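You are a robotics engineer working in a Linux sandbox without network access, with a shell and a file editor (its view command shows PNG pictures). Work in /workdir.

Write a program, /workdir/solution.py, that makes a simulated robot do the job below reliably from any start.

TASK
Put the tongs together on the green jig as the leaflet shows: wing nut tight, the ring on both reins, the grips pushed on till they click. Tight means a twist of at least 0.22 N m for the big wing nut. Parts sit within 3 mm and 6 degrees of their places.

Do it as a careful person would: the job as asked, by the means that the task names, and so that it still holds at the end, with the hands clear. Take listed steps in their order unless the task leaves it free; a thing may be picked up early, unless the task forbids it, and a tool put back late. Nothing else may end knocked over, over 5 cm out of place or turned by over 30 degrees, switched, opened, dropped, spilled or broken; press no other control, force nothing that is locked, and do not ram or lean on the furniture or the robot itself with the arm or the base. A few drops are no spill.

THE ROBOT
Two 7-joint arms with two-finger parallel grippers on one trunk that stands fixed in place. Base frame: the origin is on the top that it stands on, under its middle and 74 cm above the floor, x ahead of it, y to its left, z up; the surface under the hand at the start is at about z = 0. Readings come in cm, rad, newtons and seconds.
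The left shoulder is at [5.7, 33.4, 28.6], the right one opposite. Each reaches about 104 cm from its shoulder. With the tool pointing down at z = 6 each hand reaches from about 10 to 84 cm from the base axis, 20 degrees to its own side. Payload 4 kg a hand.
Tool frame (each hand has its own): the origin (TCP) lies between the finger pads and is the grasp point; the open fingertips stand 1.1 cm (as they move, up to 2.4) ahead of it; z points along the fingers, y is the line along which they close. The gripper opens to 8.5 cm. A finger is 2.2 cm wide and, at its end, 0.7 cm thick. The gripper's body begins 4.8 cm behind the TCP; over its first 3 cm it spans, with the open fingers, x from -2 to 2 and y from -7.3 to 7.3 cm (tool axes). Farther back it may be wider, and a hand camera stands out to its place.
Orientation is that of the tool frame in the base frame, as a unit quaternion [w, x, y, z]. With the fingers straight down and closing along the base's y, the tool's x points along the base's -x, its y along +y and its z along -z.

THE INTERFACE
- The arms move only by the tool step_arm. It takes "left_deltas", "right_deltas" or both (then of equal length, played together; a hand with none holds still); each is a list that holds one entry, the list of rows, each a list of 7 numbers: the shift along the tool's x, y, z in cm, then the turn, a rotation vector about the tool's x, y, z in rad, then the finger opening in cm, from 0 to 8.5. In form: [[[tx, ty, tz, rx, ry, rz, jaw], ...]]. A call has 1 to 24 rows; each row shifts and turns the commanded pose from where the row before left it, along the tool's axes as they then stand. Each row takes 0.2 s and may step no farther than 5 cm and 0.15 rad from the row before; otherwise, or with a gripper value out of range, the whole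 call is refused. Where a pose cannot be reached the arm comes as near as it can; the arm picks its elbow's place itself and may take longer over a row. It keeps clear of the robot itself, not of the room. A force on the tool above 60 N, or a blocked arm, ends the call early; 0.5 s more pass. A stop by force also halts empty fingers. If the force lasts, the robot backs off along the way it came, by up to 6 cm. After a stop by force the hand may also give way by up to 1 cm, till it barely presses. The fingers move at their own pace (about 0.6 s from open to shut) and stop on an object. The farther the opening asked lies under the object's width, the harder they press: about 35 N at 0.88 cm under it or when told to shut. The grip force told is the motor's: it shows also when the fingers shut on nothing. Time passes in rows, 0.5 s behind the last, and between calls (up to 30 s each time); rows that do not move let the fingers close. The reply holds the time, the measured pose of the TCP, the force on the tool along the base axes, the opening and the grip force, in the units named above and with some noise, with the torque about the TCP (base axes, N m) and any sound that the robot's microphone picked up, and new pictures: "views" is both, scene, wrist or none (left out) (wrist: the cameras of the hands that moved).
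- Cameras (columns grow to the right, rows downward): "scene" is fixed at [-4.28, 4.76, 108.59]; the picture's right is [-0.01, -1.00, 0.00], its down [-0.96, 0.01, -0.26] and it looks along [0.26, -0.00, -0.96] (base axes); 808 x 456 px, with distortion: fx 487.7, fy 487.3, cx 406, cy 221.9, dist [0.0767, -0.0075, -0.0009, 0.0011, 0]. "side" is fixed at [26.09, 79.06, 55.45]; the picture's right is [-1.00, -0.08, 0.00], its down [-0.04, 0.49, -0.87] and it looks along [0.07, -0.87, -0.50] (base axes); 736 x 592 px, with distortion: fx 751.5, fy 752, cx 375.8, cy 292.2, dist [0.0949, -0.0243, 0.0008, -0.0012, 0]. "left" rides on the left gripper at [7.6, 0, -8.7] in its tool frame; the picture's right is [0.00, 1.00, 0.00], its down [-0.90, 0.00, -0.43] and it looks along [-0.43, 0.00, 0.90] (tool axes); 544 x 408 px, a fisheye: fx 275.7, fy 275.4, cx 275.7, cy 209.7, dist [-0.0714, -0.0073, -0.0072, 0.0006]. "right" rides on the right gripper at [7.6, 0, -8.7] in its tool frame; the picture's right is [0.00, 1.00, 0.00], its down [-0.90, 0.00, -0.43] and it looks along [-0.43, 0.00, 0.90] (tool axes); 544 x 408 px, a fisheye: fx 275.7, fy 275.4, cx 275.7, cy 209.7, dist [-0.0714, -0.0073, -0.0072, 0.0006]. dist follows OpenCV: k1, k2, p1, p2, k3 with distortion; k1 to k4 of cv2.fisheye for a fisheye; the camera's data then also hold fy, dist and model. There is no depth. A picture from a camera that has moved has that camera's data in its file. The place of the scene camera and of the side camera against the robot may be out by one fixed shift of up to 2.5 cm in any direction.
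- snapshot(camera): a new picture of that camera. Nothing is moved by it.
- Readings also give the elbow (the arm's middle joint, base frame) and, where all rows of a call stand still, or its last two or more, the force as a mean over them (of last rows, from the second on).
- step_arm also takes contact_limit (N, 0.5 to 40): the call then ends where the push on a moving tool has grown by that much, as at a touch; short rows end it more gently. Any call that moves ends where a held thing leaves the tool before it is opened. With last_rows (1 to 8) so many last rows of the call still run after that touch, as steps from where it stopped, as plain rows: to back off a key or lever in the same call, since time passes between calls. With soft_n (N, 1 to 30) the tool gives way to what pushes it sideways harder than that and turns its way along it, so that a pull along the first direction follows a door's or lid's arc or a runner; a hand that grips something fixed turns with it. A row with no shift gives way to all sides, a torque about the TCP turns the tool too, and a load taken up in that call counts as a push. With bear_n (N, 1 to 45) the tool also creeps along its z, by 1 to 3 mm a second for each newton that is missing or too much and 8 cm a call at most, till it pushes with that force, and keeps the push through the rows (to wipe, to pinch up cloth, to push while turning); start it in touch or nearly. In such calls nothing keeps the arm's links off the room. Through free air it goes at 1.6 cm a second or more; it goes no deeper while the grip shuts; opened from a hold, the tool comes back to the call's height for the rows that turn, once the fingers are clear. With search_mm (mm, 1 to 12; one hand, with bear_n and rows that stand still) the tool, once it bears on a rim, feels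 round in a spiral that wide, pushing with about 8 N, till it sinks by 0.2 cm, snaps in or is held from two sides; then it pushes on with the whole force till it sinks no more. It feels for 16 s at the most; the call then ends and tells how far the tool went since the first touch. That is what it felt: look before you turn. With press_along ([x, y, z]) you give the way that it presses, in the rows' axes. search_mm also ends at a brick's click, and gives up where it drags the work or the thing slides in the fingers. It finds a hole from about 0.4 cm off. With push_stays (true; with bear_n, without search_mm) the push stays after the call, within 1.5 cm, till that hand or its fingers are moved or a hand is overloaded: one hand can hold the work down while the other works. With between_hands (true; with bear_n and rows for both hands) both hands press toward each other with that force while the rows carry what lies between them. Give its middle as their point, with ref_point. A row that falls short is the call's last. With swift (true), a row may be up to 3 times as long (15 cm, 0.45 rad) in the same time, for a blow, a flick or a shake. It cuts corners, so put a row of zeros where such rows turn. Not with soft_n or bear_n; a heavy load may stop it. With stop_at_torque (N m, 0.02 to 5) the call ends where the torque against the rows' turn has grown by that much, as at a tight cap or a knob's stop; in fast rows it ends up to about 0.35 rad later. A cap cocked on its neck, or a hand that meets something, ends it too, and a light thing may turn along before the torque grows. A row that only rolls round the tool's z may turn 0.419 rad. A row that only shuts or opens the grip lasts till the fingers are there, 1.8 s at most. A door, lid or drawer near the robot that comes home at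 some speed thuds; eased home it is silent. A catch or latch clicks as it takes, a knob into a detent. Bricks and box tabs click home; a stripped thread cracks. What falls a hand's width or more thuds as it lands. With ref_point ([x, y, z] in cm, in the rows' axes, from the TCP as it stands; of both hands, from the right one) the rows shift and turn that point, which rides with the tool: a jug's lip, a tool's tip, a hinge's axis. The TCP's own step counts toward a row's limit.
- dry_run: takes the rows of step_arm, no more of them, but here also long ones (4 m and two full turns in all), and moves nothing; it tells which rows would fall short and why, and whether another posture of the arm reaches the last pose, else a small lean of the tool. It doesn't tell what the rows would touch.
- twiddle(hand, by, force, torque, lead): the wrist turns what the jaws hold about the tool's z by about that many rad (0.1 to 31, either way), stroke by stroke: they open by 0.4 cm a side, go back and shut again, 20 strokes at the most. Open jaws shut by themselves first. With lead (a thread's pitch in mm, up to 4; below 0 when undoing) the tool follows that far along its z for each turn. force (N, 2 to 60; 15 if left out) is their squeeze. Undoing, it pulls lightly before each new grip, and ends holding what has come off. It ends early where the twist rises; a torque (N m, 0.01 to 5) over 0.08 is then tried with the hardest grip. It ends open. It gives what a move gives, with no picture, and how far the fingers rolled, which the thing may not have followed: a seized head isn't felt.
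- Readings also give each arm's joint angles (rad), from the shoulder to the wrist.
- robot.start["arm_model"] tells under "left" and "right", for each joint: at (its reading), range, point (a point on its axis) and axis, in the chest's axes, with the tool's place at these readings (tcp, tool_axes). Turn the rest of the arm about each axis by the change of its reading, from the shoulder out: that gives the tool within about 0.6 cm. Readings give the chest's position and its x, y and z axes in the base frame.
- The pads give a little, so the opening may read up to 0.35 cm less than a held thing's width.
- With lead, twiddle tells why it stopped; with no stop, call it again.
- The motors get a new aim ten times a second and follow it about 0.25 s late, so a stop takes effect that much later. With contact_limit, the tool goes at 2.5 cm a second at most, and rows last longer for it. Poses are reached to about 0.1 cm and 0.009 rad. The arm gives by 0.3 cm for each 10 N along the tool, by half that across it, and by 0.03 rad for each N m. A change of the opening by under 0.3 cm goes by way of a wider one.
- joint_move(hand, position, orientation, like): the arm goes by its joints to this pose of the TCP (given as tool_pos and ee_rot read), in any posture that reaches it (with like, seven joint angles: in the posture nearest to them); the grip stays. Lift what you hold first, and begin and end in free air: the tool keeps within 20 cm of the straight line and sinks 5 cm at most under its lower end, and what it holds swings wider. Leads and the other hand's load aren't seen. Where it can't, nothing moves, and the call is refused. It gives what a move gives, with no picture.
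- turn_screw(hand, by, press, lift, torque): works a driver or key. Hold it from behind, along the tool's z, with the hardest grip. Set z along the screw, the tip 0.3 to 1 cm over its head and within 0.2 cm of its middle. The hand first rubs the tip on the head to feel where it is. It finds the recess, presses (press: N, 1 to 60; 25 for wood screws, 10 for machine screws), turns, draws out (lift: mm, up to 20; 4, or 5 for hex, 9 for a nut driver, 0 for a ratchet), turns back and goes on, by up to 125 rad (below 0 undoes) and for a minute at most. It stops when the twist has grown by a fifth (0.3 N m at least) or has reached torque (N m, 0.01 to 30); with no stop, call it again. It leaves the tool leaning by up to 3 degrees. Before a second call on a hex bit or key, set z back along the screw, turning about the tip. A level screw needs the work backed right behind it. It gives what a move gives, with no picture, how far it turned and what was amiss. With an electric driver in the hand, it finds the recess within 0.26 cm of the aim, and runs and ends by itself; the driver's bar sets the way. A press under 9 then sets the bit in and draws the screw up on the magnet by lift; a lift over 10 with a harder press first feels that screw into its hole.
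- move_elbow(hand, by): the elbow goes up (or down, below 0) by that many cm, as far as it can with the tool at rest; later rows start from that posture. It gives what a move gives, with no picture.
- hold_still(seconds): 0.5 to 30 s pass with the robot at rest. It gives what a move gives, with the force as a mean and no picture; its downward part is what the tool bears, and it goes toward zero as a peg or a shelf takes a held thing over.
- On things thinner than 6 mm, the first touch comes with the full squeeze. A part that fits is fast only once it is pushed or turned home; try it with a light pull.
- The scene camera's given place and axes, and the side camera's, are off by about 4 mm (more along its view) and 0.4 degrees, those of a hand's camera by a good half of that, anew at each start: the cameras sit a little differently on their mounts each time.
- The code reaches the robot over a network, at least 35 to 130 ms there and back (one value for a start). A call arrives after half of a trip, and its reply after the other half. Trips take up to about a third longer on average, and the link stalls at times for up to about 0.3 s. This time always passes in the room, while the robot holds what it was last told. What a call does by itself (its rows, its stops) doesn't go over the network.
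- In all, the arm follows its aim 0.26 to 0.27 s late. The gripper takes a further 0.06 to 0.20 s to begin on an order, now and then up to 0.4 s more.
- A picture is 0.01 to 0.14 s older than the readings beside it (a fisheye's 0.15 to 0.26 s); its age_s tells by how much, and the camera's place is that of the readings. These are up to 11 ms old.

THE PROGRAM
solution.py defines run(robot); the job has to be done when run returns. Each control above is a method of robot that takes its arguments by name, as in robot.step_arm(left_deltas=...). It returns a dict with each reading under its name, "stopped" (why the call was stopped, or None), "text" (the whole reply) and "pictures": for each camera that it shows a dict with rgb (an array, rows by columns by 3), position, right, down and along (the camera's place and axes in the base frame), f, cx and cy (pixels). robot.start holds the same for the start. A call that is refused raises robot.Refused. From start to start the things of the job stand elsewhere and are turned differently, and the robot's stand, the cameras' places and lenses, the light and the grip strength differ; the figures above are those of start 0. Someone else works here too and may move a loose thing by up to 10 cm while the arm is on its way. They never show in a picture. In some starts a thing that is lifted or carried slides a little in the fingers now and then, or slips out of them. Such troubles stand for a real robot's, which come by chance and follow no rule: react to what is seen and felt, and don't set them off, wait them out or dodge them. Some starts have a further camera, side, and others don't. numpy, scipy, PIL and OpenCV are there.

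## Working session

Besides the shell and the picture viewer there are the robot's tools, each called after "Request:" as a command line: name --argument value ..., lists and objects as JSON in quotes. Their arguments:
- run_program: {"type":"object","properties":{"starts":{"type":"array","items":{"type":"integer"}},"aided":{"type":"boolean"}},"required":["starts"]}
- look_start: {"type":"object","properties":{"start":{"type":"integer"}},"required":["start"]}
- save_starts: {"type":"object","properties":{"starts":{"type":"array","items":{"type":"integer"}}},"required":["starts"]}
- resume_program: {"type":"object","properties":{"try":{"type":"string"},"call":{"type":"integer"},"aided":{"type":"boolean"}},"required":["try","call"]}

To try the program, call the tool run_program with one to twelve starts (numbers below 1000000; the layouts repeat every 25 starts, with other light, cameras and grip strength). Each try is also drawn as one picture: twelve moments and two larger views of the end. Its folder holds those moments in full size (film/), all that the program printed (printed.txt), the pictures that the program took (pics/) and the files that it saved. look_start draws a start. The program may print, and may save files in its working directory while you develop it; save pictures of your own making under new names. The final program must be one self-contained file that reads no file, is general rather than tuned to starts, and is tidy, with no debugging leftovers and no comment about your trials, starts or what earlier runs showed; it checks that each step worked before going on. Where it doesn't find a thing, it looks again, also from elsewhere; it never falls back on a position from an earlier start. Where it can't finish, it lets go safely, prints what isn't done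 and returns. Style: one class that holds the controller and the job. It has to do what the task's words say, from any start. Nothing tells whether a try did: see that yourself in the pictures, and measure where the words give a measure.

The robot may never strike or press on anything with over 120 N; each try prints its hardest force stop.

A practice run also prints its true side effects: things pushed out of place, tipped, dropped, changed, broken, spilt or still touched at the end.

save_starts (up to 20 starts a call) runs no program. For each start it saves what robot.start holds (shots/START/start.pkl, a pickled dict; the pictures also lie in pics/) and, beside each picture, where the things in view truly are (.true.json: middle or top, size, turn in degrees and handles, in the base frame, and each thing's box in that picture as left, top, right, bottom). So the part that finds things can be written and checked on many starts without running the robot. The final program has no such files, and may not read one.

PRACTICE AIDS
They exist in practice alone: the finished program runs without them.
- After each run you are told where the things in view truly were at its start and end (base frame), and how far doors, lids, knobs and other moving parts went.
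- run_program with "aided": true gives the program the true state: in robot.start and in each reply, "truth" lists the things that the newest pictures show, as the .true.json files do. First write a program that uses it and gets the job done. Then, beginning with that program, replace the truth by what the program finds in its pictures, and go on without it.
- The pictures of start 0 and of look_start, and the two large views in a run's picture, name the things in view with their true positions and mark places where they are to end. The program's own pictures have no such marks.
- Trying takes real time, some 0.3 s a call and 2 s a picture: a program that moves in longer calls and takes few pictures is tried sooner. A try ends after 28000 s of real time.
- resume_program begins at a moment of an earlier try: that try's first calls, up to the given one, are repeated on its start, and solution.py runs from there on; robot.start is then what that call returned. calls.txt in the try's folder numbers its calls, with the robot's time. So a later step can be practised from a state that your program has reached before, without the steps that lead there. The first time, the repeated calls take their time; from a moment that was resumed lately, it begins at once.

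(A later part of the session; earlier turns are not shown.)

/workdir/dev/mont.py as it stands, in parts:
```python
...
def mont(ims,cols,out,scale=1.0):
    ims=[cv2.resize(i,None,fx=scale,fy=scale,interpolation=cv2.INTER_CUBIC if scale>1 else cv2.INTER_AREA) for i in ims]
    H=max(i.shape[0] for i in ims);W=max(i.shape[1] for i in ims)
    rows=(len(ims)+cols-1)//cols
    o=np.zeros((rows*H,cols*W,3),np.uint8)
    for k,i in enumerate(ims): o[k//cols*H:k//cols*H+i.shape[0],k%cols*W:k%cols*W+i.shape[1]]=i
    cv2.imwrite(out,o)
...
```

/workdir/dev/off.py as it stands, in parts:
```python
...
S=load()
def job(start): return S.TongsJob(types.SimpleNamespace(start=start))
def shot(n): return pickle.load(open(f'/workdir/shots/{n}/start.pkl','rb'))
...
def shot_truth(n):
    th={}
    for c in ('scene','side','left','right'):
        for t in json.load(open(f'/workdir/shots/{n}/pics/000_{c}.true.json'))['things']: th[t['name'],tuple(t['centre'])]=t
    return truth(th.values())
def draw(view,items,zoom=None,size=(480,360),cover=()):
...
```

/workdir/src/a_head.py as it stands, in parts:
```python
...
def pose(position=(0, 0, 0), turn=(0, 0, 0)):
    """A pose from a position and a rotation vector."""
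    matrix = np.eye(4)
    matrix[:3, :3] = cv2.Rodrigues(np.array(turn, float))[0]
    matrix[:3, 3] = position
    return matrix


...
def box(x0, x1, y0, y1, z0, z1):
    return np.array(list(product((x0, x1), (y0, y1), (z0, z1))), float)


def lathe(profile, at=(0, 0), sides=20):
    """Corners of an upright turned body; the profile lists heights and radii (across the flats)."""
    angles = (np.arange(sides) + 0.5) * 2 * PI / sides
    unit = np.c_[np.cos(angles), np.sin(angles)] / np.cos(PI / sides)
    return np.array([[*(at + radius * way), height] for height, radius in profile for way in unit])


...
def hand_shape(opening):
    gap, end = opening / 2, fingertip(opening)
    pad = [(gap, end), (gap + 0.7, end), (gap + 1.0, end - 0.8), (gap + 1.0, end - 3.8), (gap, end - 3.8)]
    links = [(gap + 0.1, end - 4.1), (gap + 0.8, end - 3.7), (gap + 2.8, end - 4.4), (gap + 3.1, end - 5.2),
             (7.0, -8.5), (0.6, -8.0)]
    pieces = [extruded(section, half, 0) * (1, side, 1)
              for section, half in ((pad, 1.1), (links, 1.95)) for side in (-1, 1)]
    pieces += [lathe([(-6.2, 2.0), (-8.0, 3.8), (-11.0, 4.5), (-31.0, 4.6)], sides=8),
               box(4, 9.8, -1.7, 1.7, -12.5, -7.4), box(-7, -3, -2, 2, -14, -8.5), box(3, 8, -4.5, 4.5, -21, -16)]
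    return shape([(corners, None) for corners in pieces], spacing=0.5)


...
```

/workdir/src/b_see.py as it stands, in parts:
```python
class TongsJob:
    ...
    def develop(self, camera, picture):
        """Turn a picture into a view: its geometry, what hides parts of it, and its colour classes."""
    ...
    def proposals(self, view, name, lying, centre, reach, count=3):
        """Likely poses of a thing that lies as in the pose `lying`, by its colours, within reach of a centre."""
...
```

View /tmp/a.png

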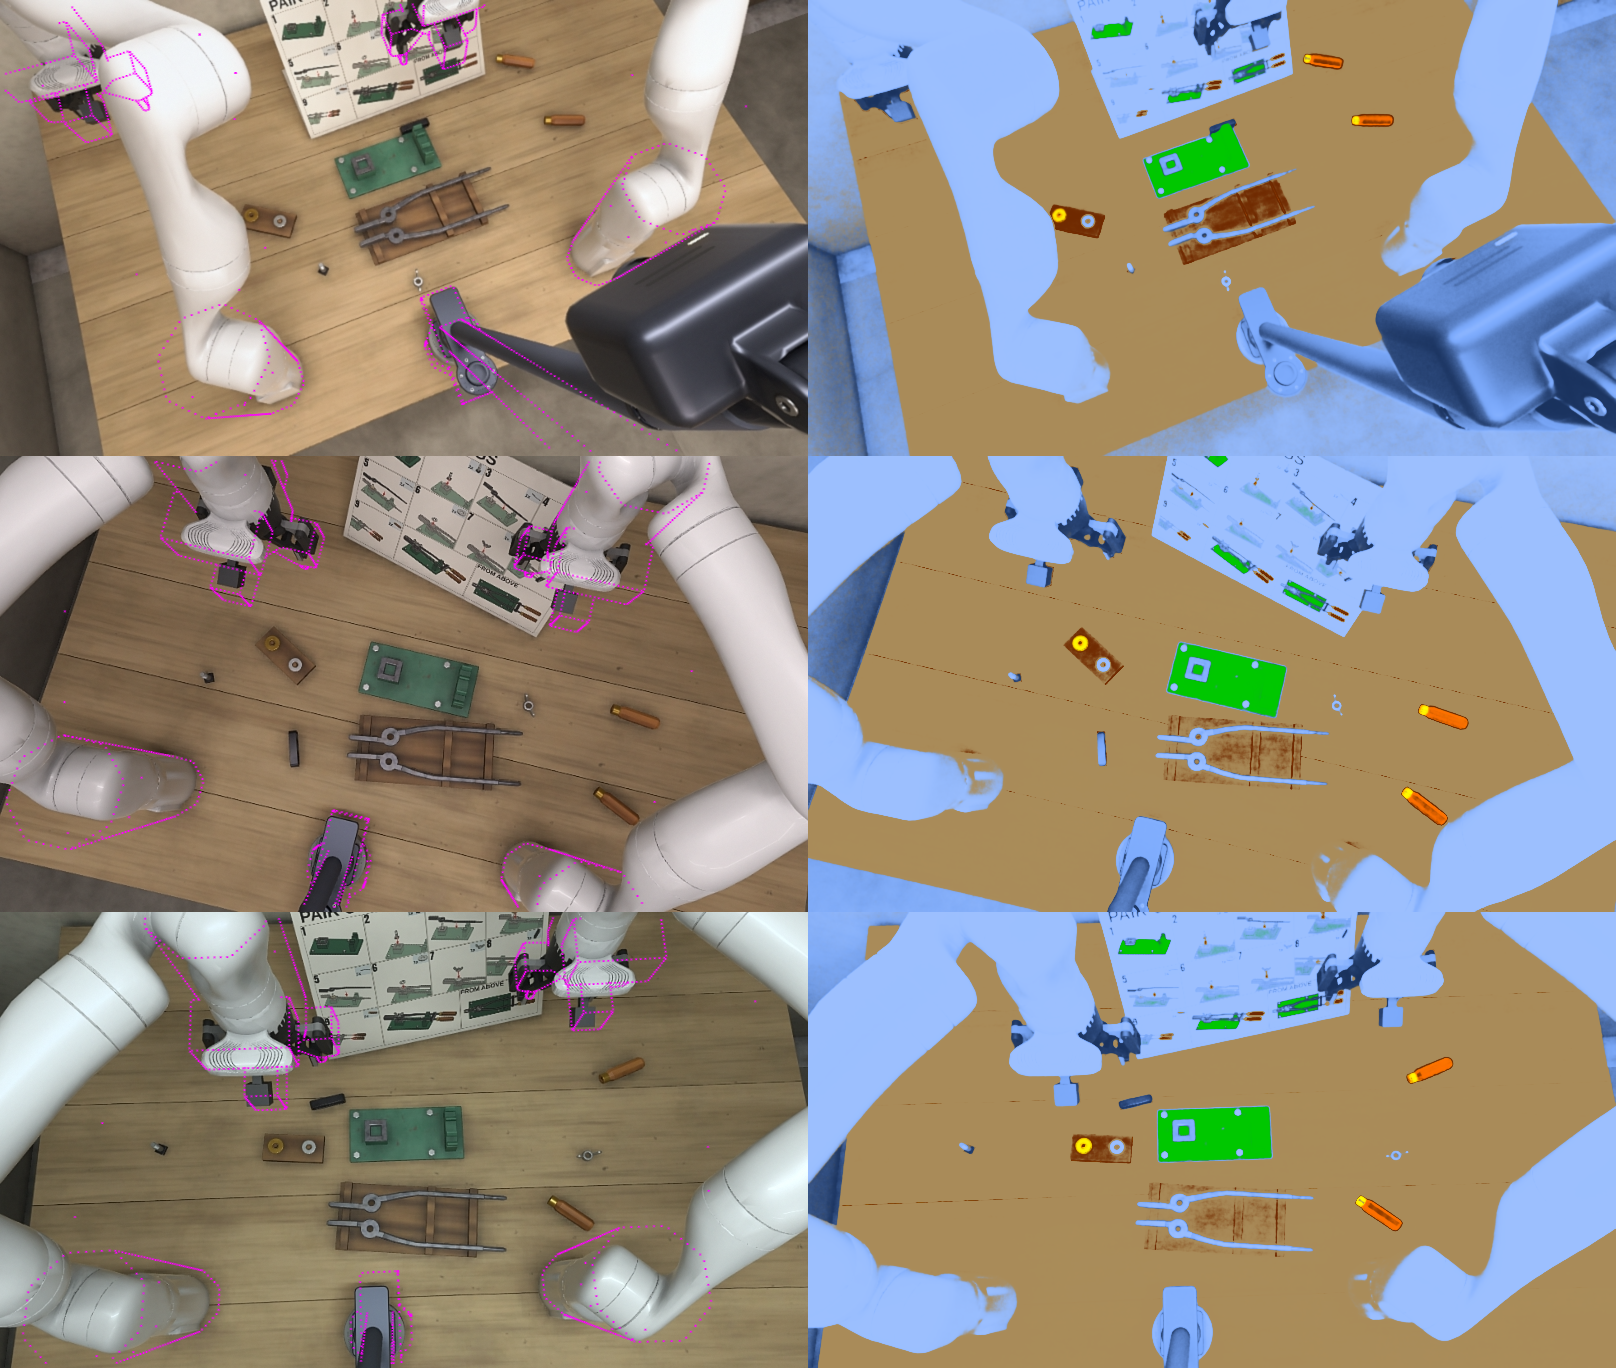

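View /tmp/b.png

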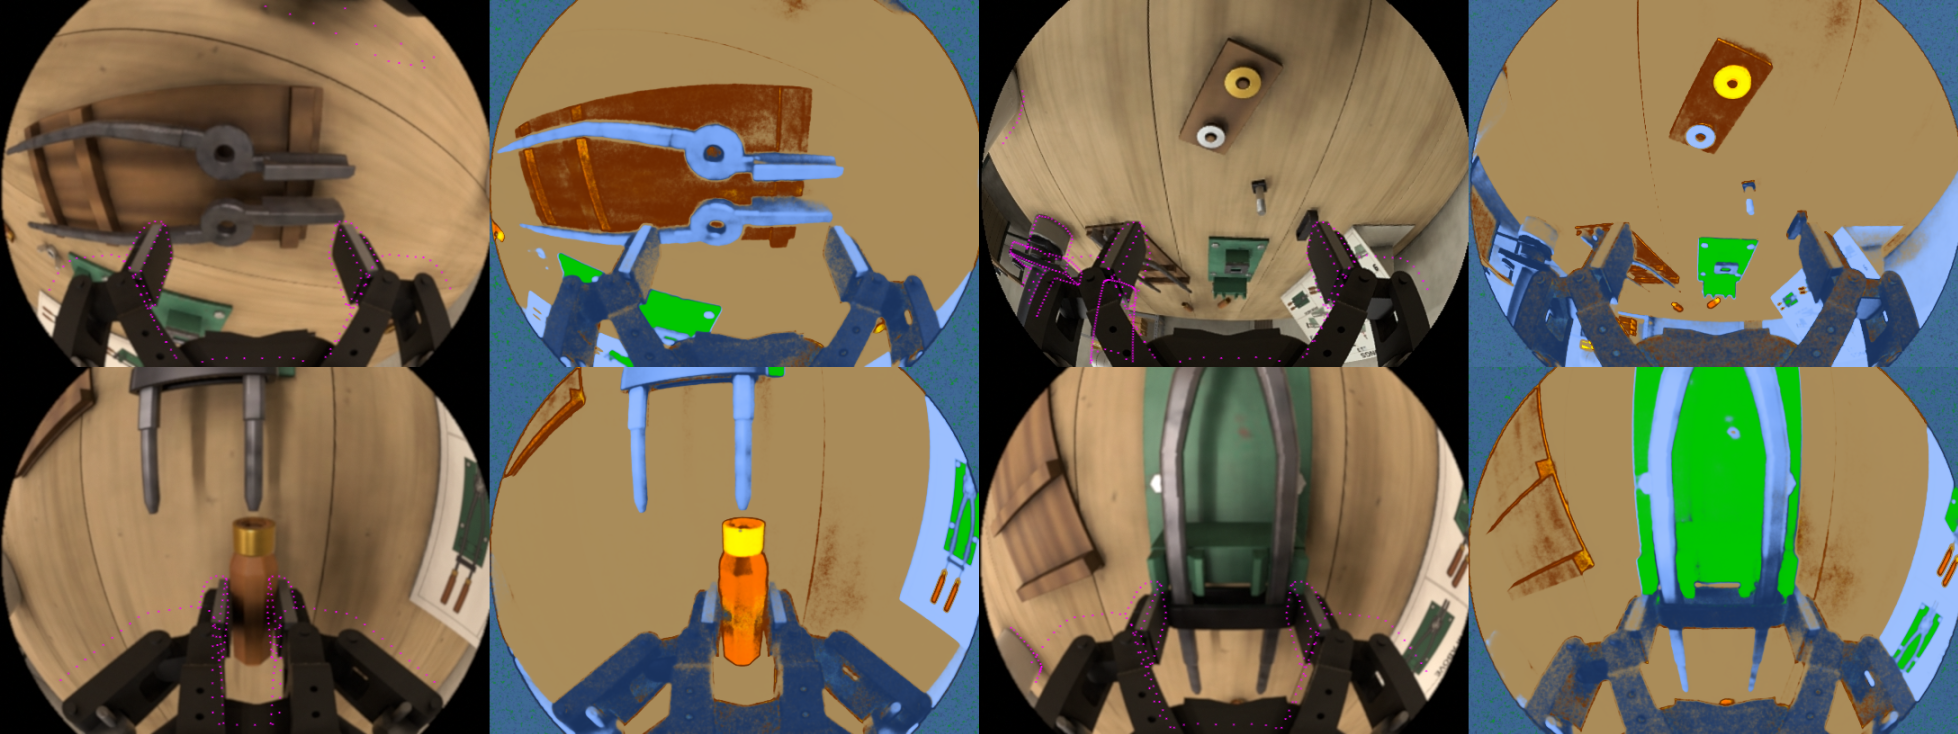

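```bash
cd /workdir/src; python - <<'E'
s=open('a_head.py').read()
s=s.replace("pieces += [lathe([(-6.2, 2.0), (-8.0, 3.8), (-11.0, 4.5), (-31.0, 4.6)], sides=8),","pieces += [box(-2, 2, -3.6, 3.6, -9, -4.9), lathe([(-6.2, 2.0), (-8.0, 3.8), (-11.0, 4.5), (-31.0, 4.6)], sides=8),")
open('a_head.py','w').write(s)
E
cat > /tmp/t.py <<'E'
import sys; sys.path.insert(0,'/workdir/dev')
from off import *
from multiprocessing import Pool
cv2.setNumThreads(1)
ORDER=['leaflet','jig','lower half','upper half','rest','peg board','brass washer','steel washer','first grip','second grip','ring','bolt','wing nut']
def one(n):
    s=shot(n); j=job(s); t=time.time(); v=j.develop('scene',s['pictures']['scene']); T=shot_truth(n); out=[]
    for name in ORDER:
        pr=j.proposals(v,name,S.pose((0,0,S.HEIGHTS.get(name,0))),(35,0),70)
        fs=[j.fit([v],name,p) for sc,p in pr]
        k=int(np.argmax([f.quality+sc for f,(sc,p) in zip(fs,pr)])); j.places[name]=fs[k].pose
        out.append((name,[(sc,f.support,f.contrast,f.seen,f.pose) for f,(sc,p) in zip(fs,pr)],k))
    return n,out,T,time.time()-t,draw(v,j.places.items())
if __name__=='__main__':
    N=list(range(15))+list(range(25,40))
    with Pool(2) as p: R=p.map(one,N)
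    pickle.dump([r[:4] for r in R],open('/tmp/scene.pkl','wb'))
    mont([r[4] for r in R[:6]],2,'/tmp/a.png')
    for n,out,T,dt,_ in R:
        e={}
        for name,c,k in out:
            if name in T:
                o=[T[name]] if 'grip' not in name else [T[g] for g in T if 'grip' in g]
                e[name]=min((c[k][4][:2,3]-x[:2,3] for x in o),key=np.linalg.norm)
        m=np.median(list(e.values()),0)
        print(n,'%.0fs'%dt,m,' '.join(f'{name[:7]}:{np.linalg.norm(e[name]-m):.1f}({c[k][0]:.2f},{c[k][1]:.2f},{c[k][2]:.2f})' for name,c,k in out if name in e and (np.linalg.norm(e[name]-m)>1.5 or c[k][0]<.2)))
    for i,name in enumerate(ORDER):
        a=np.array([r[1][i][1][r[1][i][2]][:3] for r in R]); b=np.array([max((c[:3] for kk,c in enumerate(r[1][i][1]) if np.linalg.norm((c[4]-r[1][i][1][r[1][i][2]][4])[:2,3])>2.5),key=sum,default=(0,0,0)) for r in R])
        print(name,np.percentile(a,[10,50],axis=0).T.round(2).tolist(),'other',np.percentile(b,[50,90],axis=0).T.round(2).tolist())
E
OMP_NUM_THREADS=1 python /tmp/t.py
```

```text
0 26s [1.54 0.76] leaflet:8.0(0.45,0.19,0.07)
1 25s [1.27 1.73] leaflet:15.1(0.41,0.40,0.39) ring:21.6(0.13,0.58,0.09)
2 25s [-0.55 -0.94] leaflet:10.4(0.43,0.58,0.41)
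3 26s [ 0.12 -1.98] 
4 27s [-2.38 -0.53] ring:0.1(0.17,0.91,0.18)
5 26s [1.62 0.02] leaflet:2.4(0.49,0.61,0.60) brass w:69.3(0.37,0.36,0.25) steel w:17.1(0.59,0.29,0.42) bolt:42.9(0.37,0.07,0.00)
6 25s [1.28 0.75] leaflet:10.6(0.39,0.17,0.07) ring:0.2(0.19,0.86,0.36) wing nu:28.9(0.45,0.38,0.30)
7 27s [-1.26 -0.39] 
8 28s [-1.01 -1.73] wing nu:67.5(0.46,0.24,0.20)
9 35s [-1.5   0.61] leaflet:10.1(0.39,0.61,0.48) bolt:32.4(0.42,0.39,0.10) wing nu:39.8(0.59,0.30,0.25)
10 27s [-0.77 -0.29] leaflet:2.4(0.46,0.23,0.05)
11 28s [ 0.62 -1.22] leaflet:11.5(0.48,0.48,0.35) bolt:49.3(0.58,0.65,0.44)
12 27s [1.38 0.88] 
13 35s [0.69 0.01] leaflet:11.6(0.44,0.30,0.00) bolt:66.9(0.39,0.39,-0.00)
14 26s [2.19 0.26] leaflet:3.4(0.45,0.92,0.87) bolt:23.0(0.37,0.07,0.00)
25 27s [ 1.16 -0.59] leaflet:15.4(0.54,0.47,0.33) brass w:65.6(0.39,0.39,0.38) steel w:35.2(0.52,0.31,0.31) ring:25.1(0.12,0.71,0.03) bolt:44.6(0.56,0.46,0.22) wing nu:47.1(0.46,0.32,0.24)
26 29s [0.92 1.06] leaflet:10.6(0.33,0.27,0.31)
27 32s [-1.02 -1.14] leaflet:10.6(0.42,0.14,0.06)
28 28s [ 0.75 -2.32] 
29 30s [0.8  0.89] ring:0.2(0.19,0.77,0.27)
30 33s [ 0.03 -1.26] peg boa:68.7(0.15,0.24,0.02) brass w:65.1(0.38,0.45,0.39) steel w:34.5(0.62,0.31,0.39) bolt:44.0(0.37,0.21,0.17)
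31 33s [ 0.17 -0.43] leaflet:11.2(0.42,0.26,0.07) wing nu:31.4(0.50,0.39,0.44)
32 30s [-1.55 -0.45] leaflet:2.0(0.68,0.24,0.17) wing nu:67.8(0.61,0.31,0.23)
33 34s [-0.7  -1.11] wing nu:66.5(0.49,0.25,0.24)
34 29s [ 1.92 -0.57] 
35 26s [-1.35  1.14] leaflet:16.1(0.67,0.42,0.50) bolt:25.2(0.57,0.40,0.18)
36 25s [-1.63 -1.37] leaflet:14.8(0.56,0.43,0.30) bolt:47.1(0.52,0.40,0.15)
37 25s [ 2.24 -0.67] ring:0.1(0.16,0.74,0.21)
38 29s [-0.46  1.26] leaflet:6.9(0.44,0.18,0.06) rest:32.1(0.23,0.14,0.04) peg boa:64.2(0.15,0.17,0.05) steel w:44.5(0.62,0.36,0.45)
39 29s [ 1.03 -0.39] leaflet:14.9(0.48,0.37,0.27) peg boa:3.9(0.28,0.39,0.34) steel w:39.5(0.37,0.38,0.35) second :0.1(0.16,0.82,0.76) ring:0.5(0.20,0.51,0.26) bolt:37.3(0.54,0.39,0.03) wing nu:46.8(0.44,0.48,0.20)
leaflet [[0.39, 0.45], [0.19, 0.43], [0.06, 0.37]] other [[0.45, 0.5], [0.25, 0.42], [0.12, 0.35]]
jig [[0.46, 0.86], [0.78, 0.83], [0.5, 0.56]] other [[0.66, 0.68], [0.45, 0.48], [0.47, 0.51]]
lower half [[0.7, 0.79], [0.66, 0.71], [0.8, 0.83]] other [[0.53, 0.56], [0.4, 0.45], [0.42, 0.5]]
upper half [[0.72, 0.8], [0.69, 0.72], [0.79, 0.83]] other [[0.0, 0.0], [0.0, 0.0], [0.0, 0.0]]
rest [[0.25, 0.31], [0.46, 0.52], [0.2, 0.33]] other [[0.25, 0.32], [0.22, 0.27], [0.1, 0.17]]
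peg board [[0.24, 0.58], [0.43, 0.6], [0.62, 0.8]] other [[0.45, 0.49], [0.34, 0.43], [0.42, 0.48]]
brass washer [[0.43, 0.78], [0.78, 0.91], [0.72, 0.84]] other [[0.34, 0.39], [0.4, 0.49], [0.21, 0.4]]
steel washer [[0.61, 0.87], [0.35, 0.94], [0.42, 0.99]] other [[0.52, 0.66], [0.37, 0.49], [0.46, 0.56]]
first grip [[0.54, 0.71], [0.66, 0.76], [0.71, 0.79]] other [[0.53, 0.72], [0.7, 0.84], [0.74, 0.84]]
second grip [[0.23, 0.53], [0.61, 0.76], [0.66, 0.79]] other [[0.0, 0.28], [0.0, 0.58], [0.0, 0.46]]
ring [[0.17, 0.43], [0.69, 0.78], [0.21, 0.41]] other [[0.13, 0.25], [0.23, 0.55], [0.0, 0.23]]
bolt [[0.37, 0.45], [0.37, 0.79], [0.03, 0.49]] other [[0.38, 0.48], [0.33, 0.42], [0.07, 0.19]]
wing nut [[0.46, 0.59], [0.31, 0.67], [0.24, 0.47]] other [[0.46, 0.58], [0.29, 0.42], [0.24, 0.38]]
```

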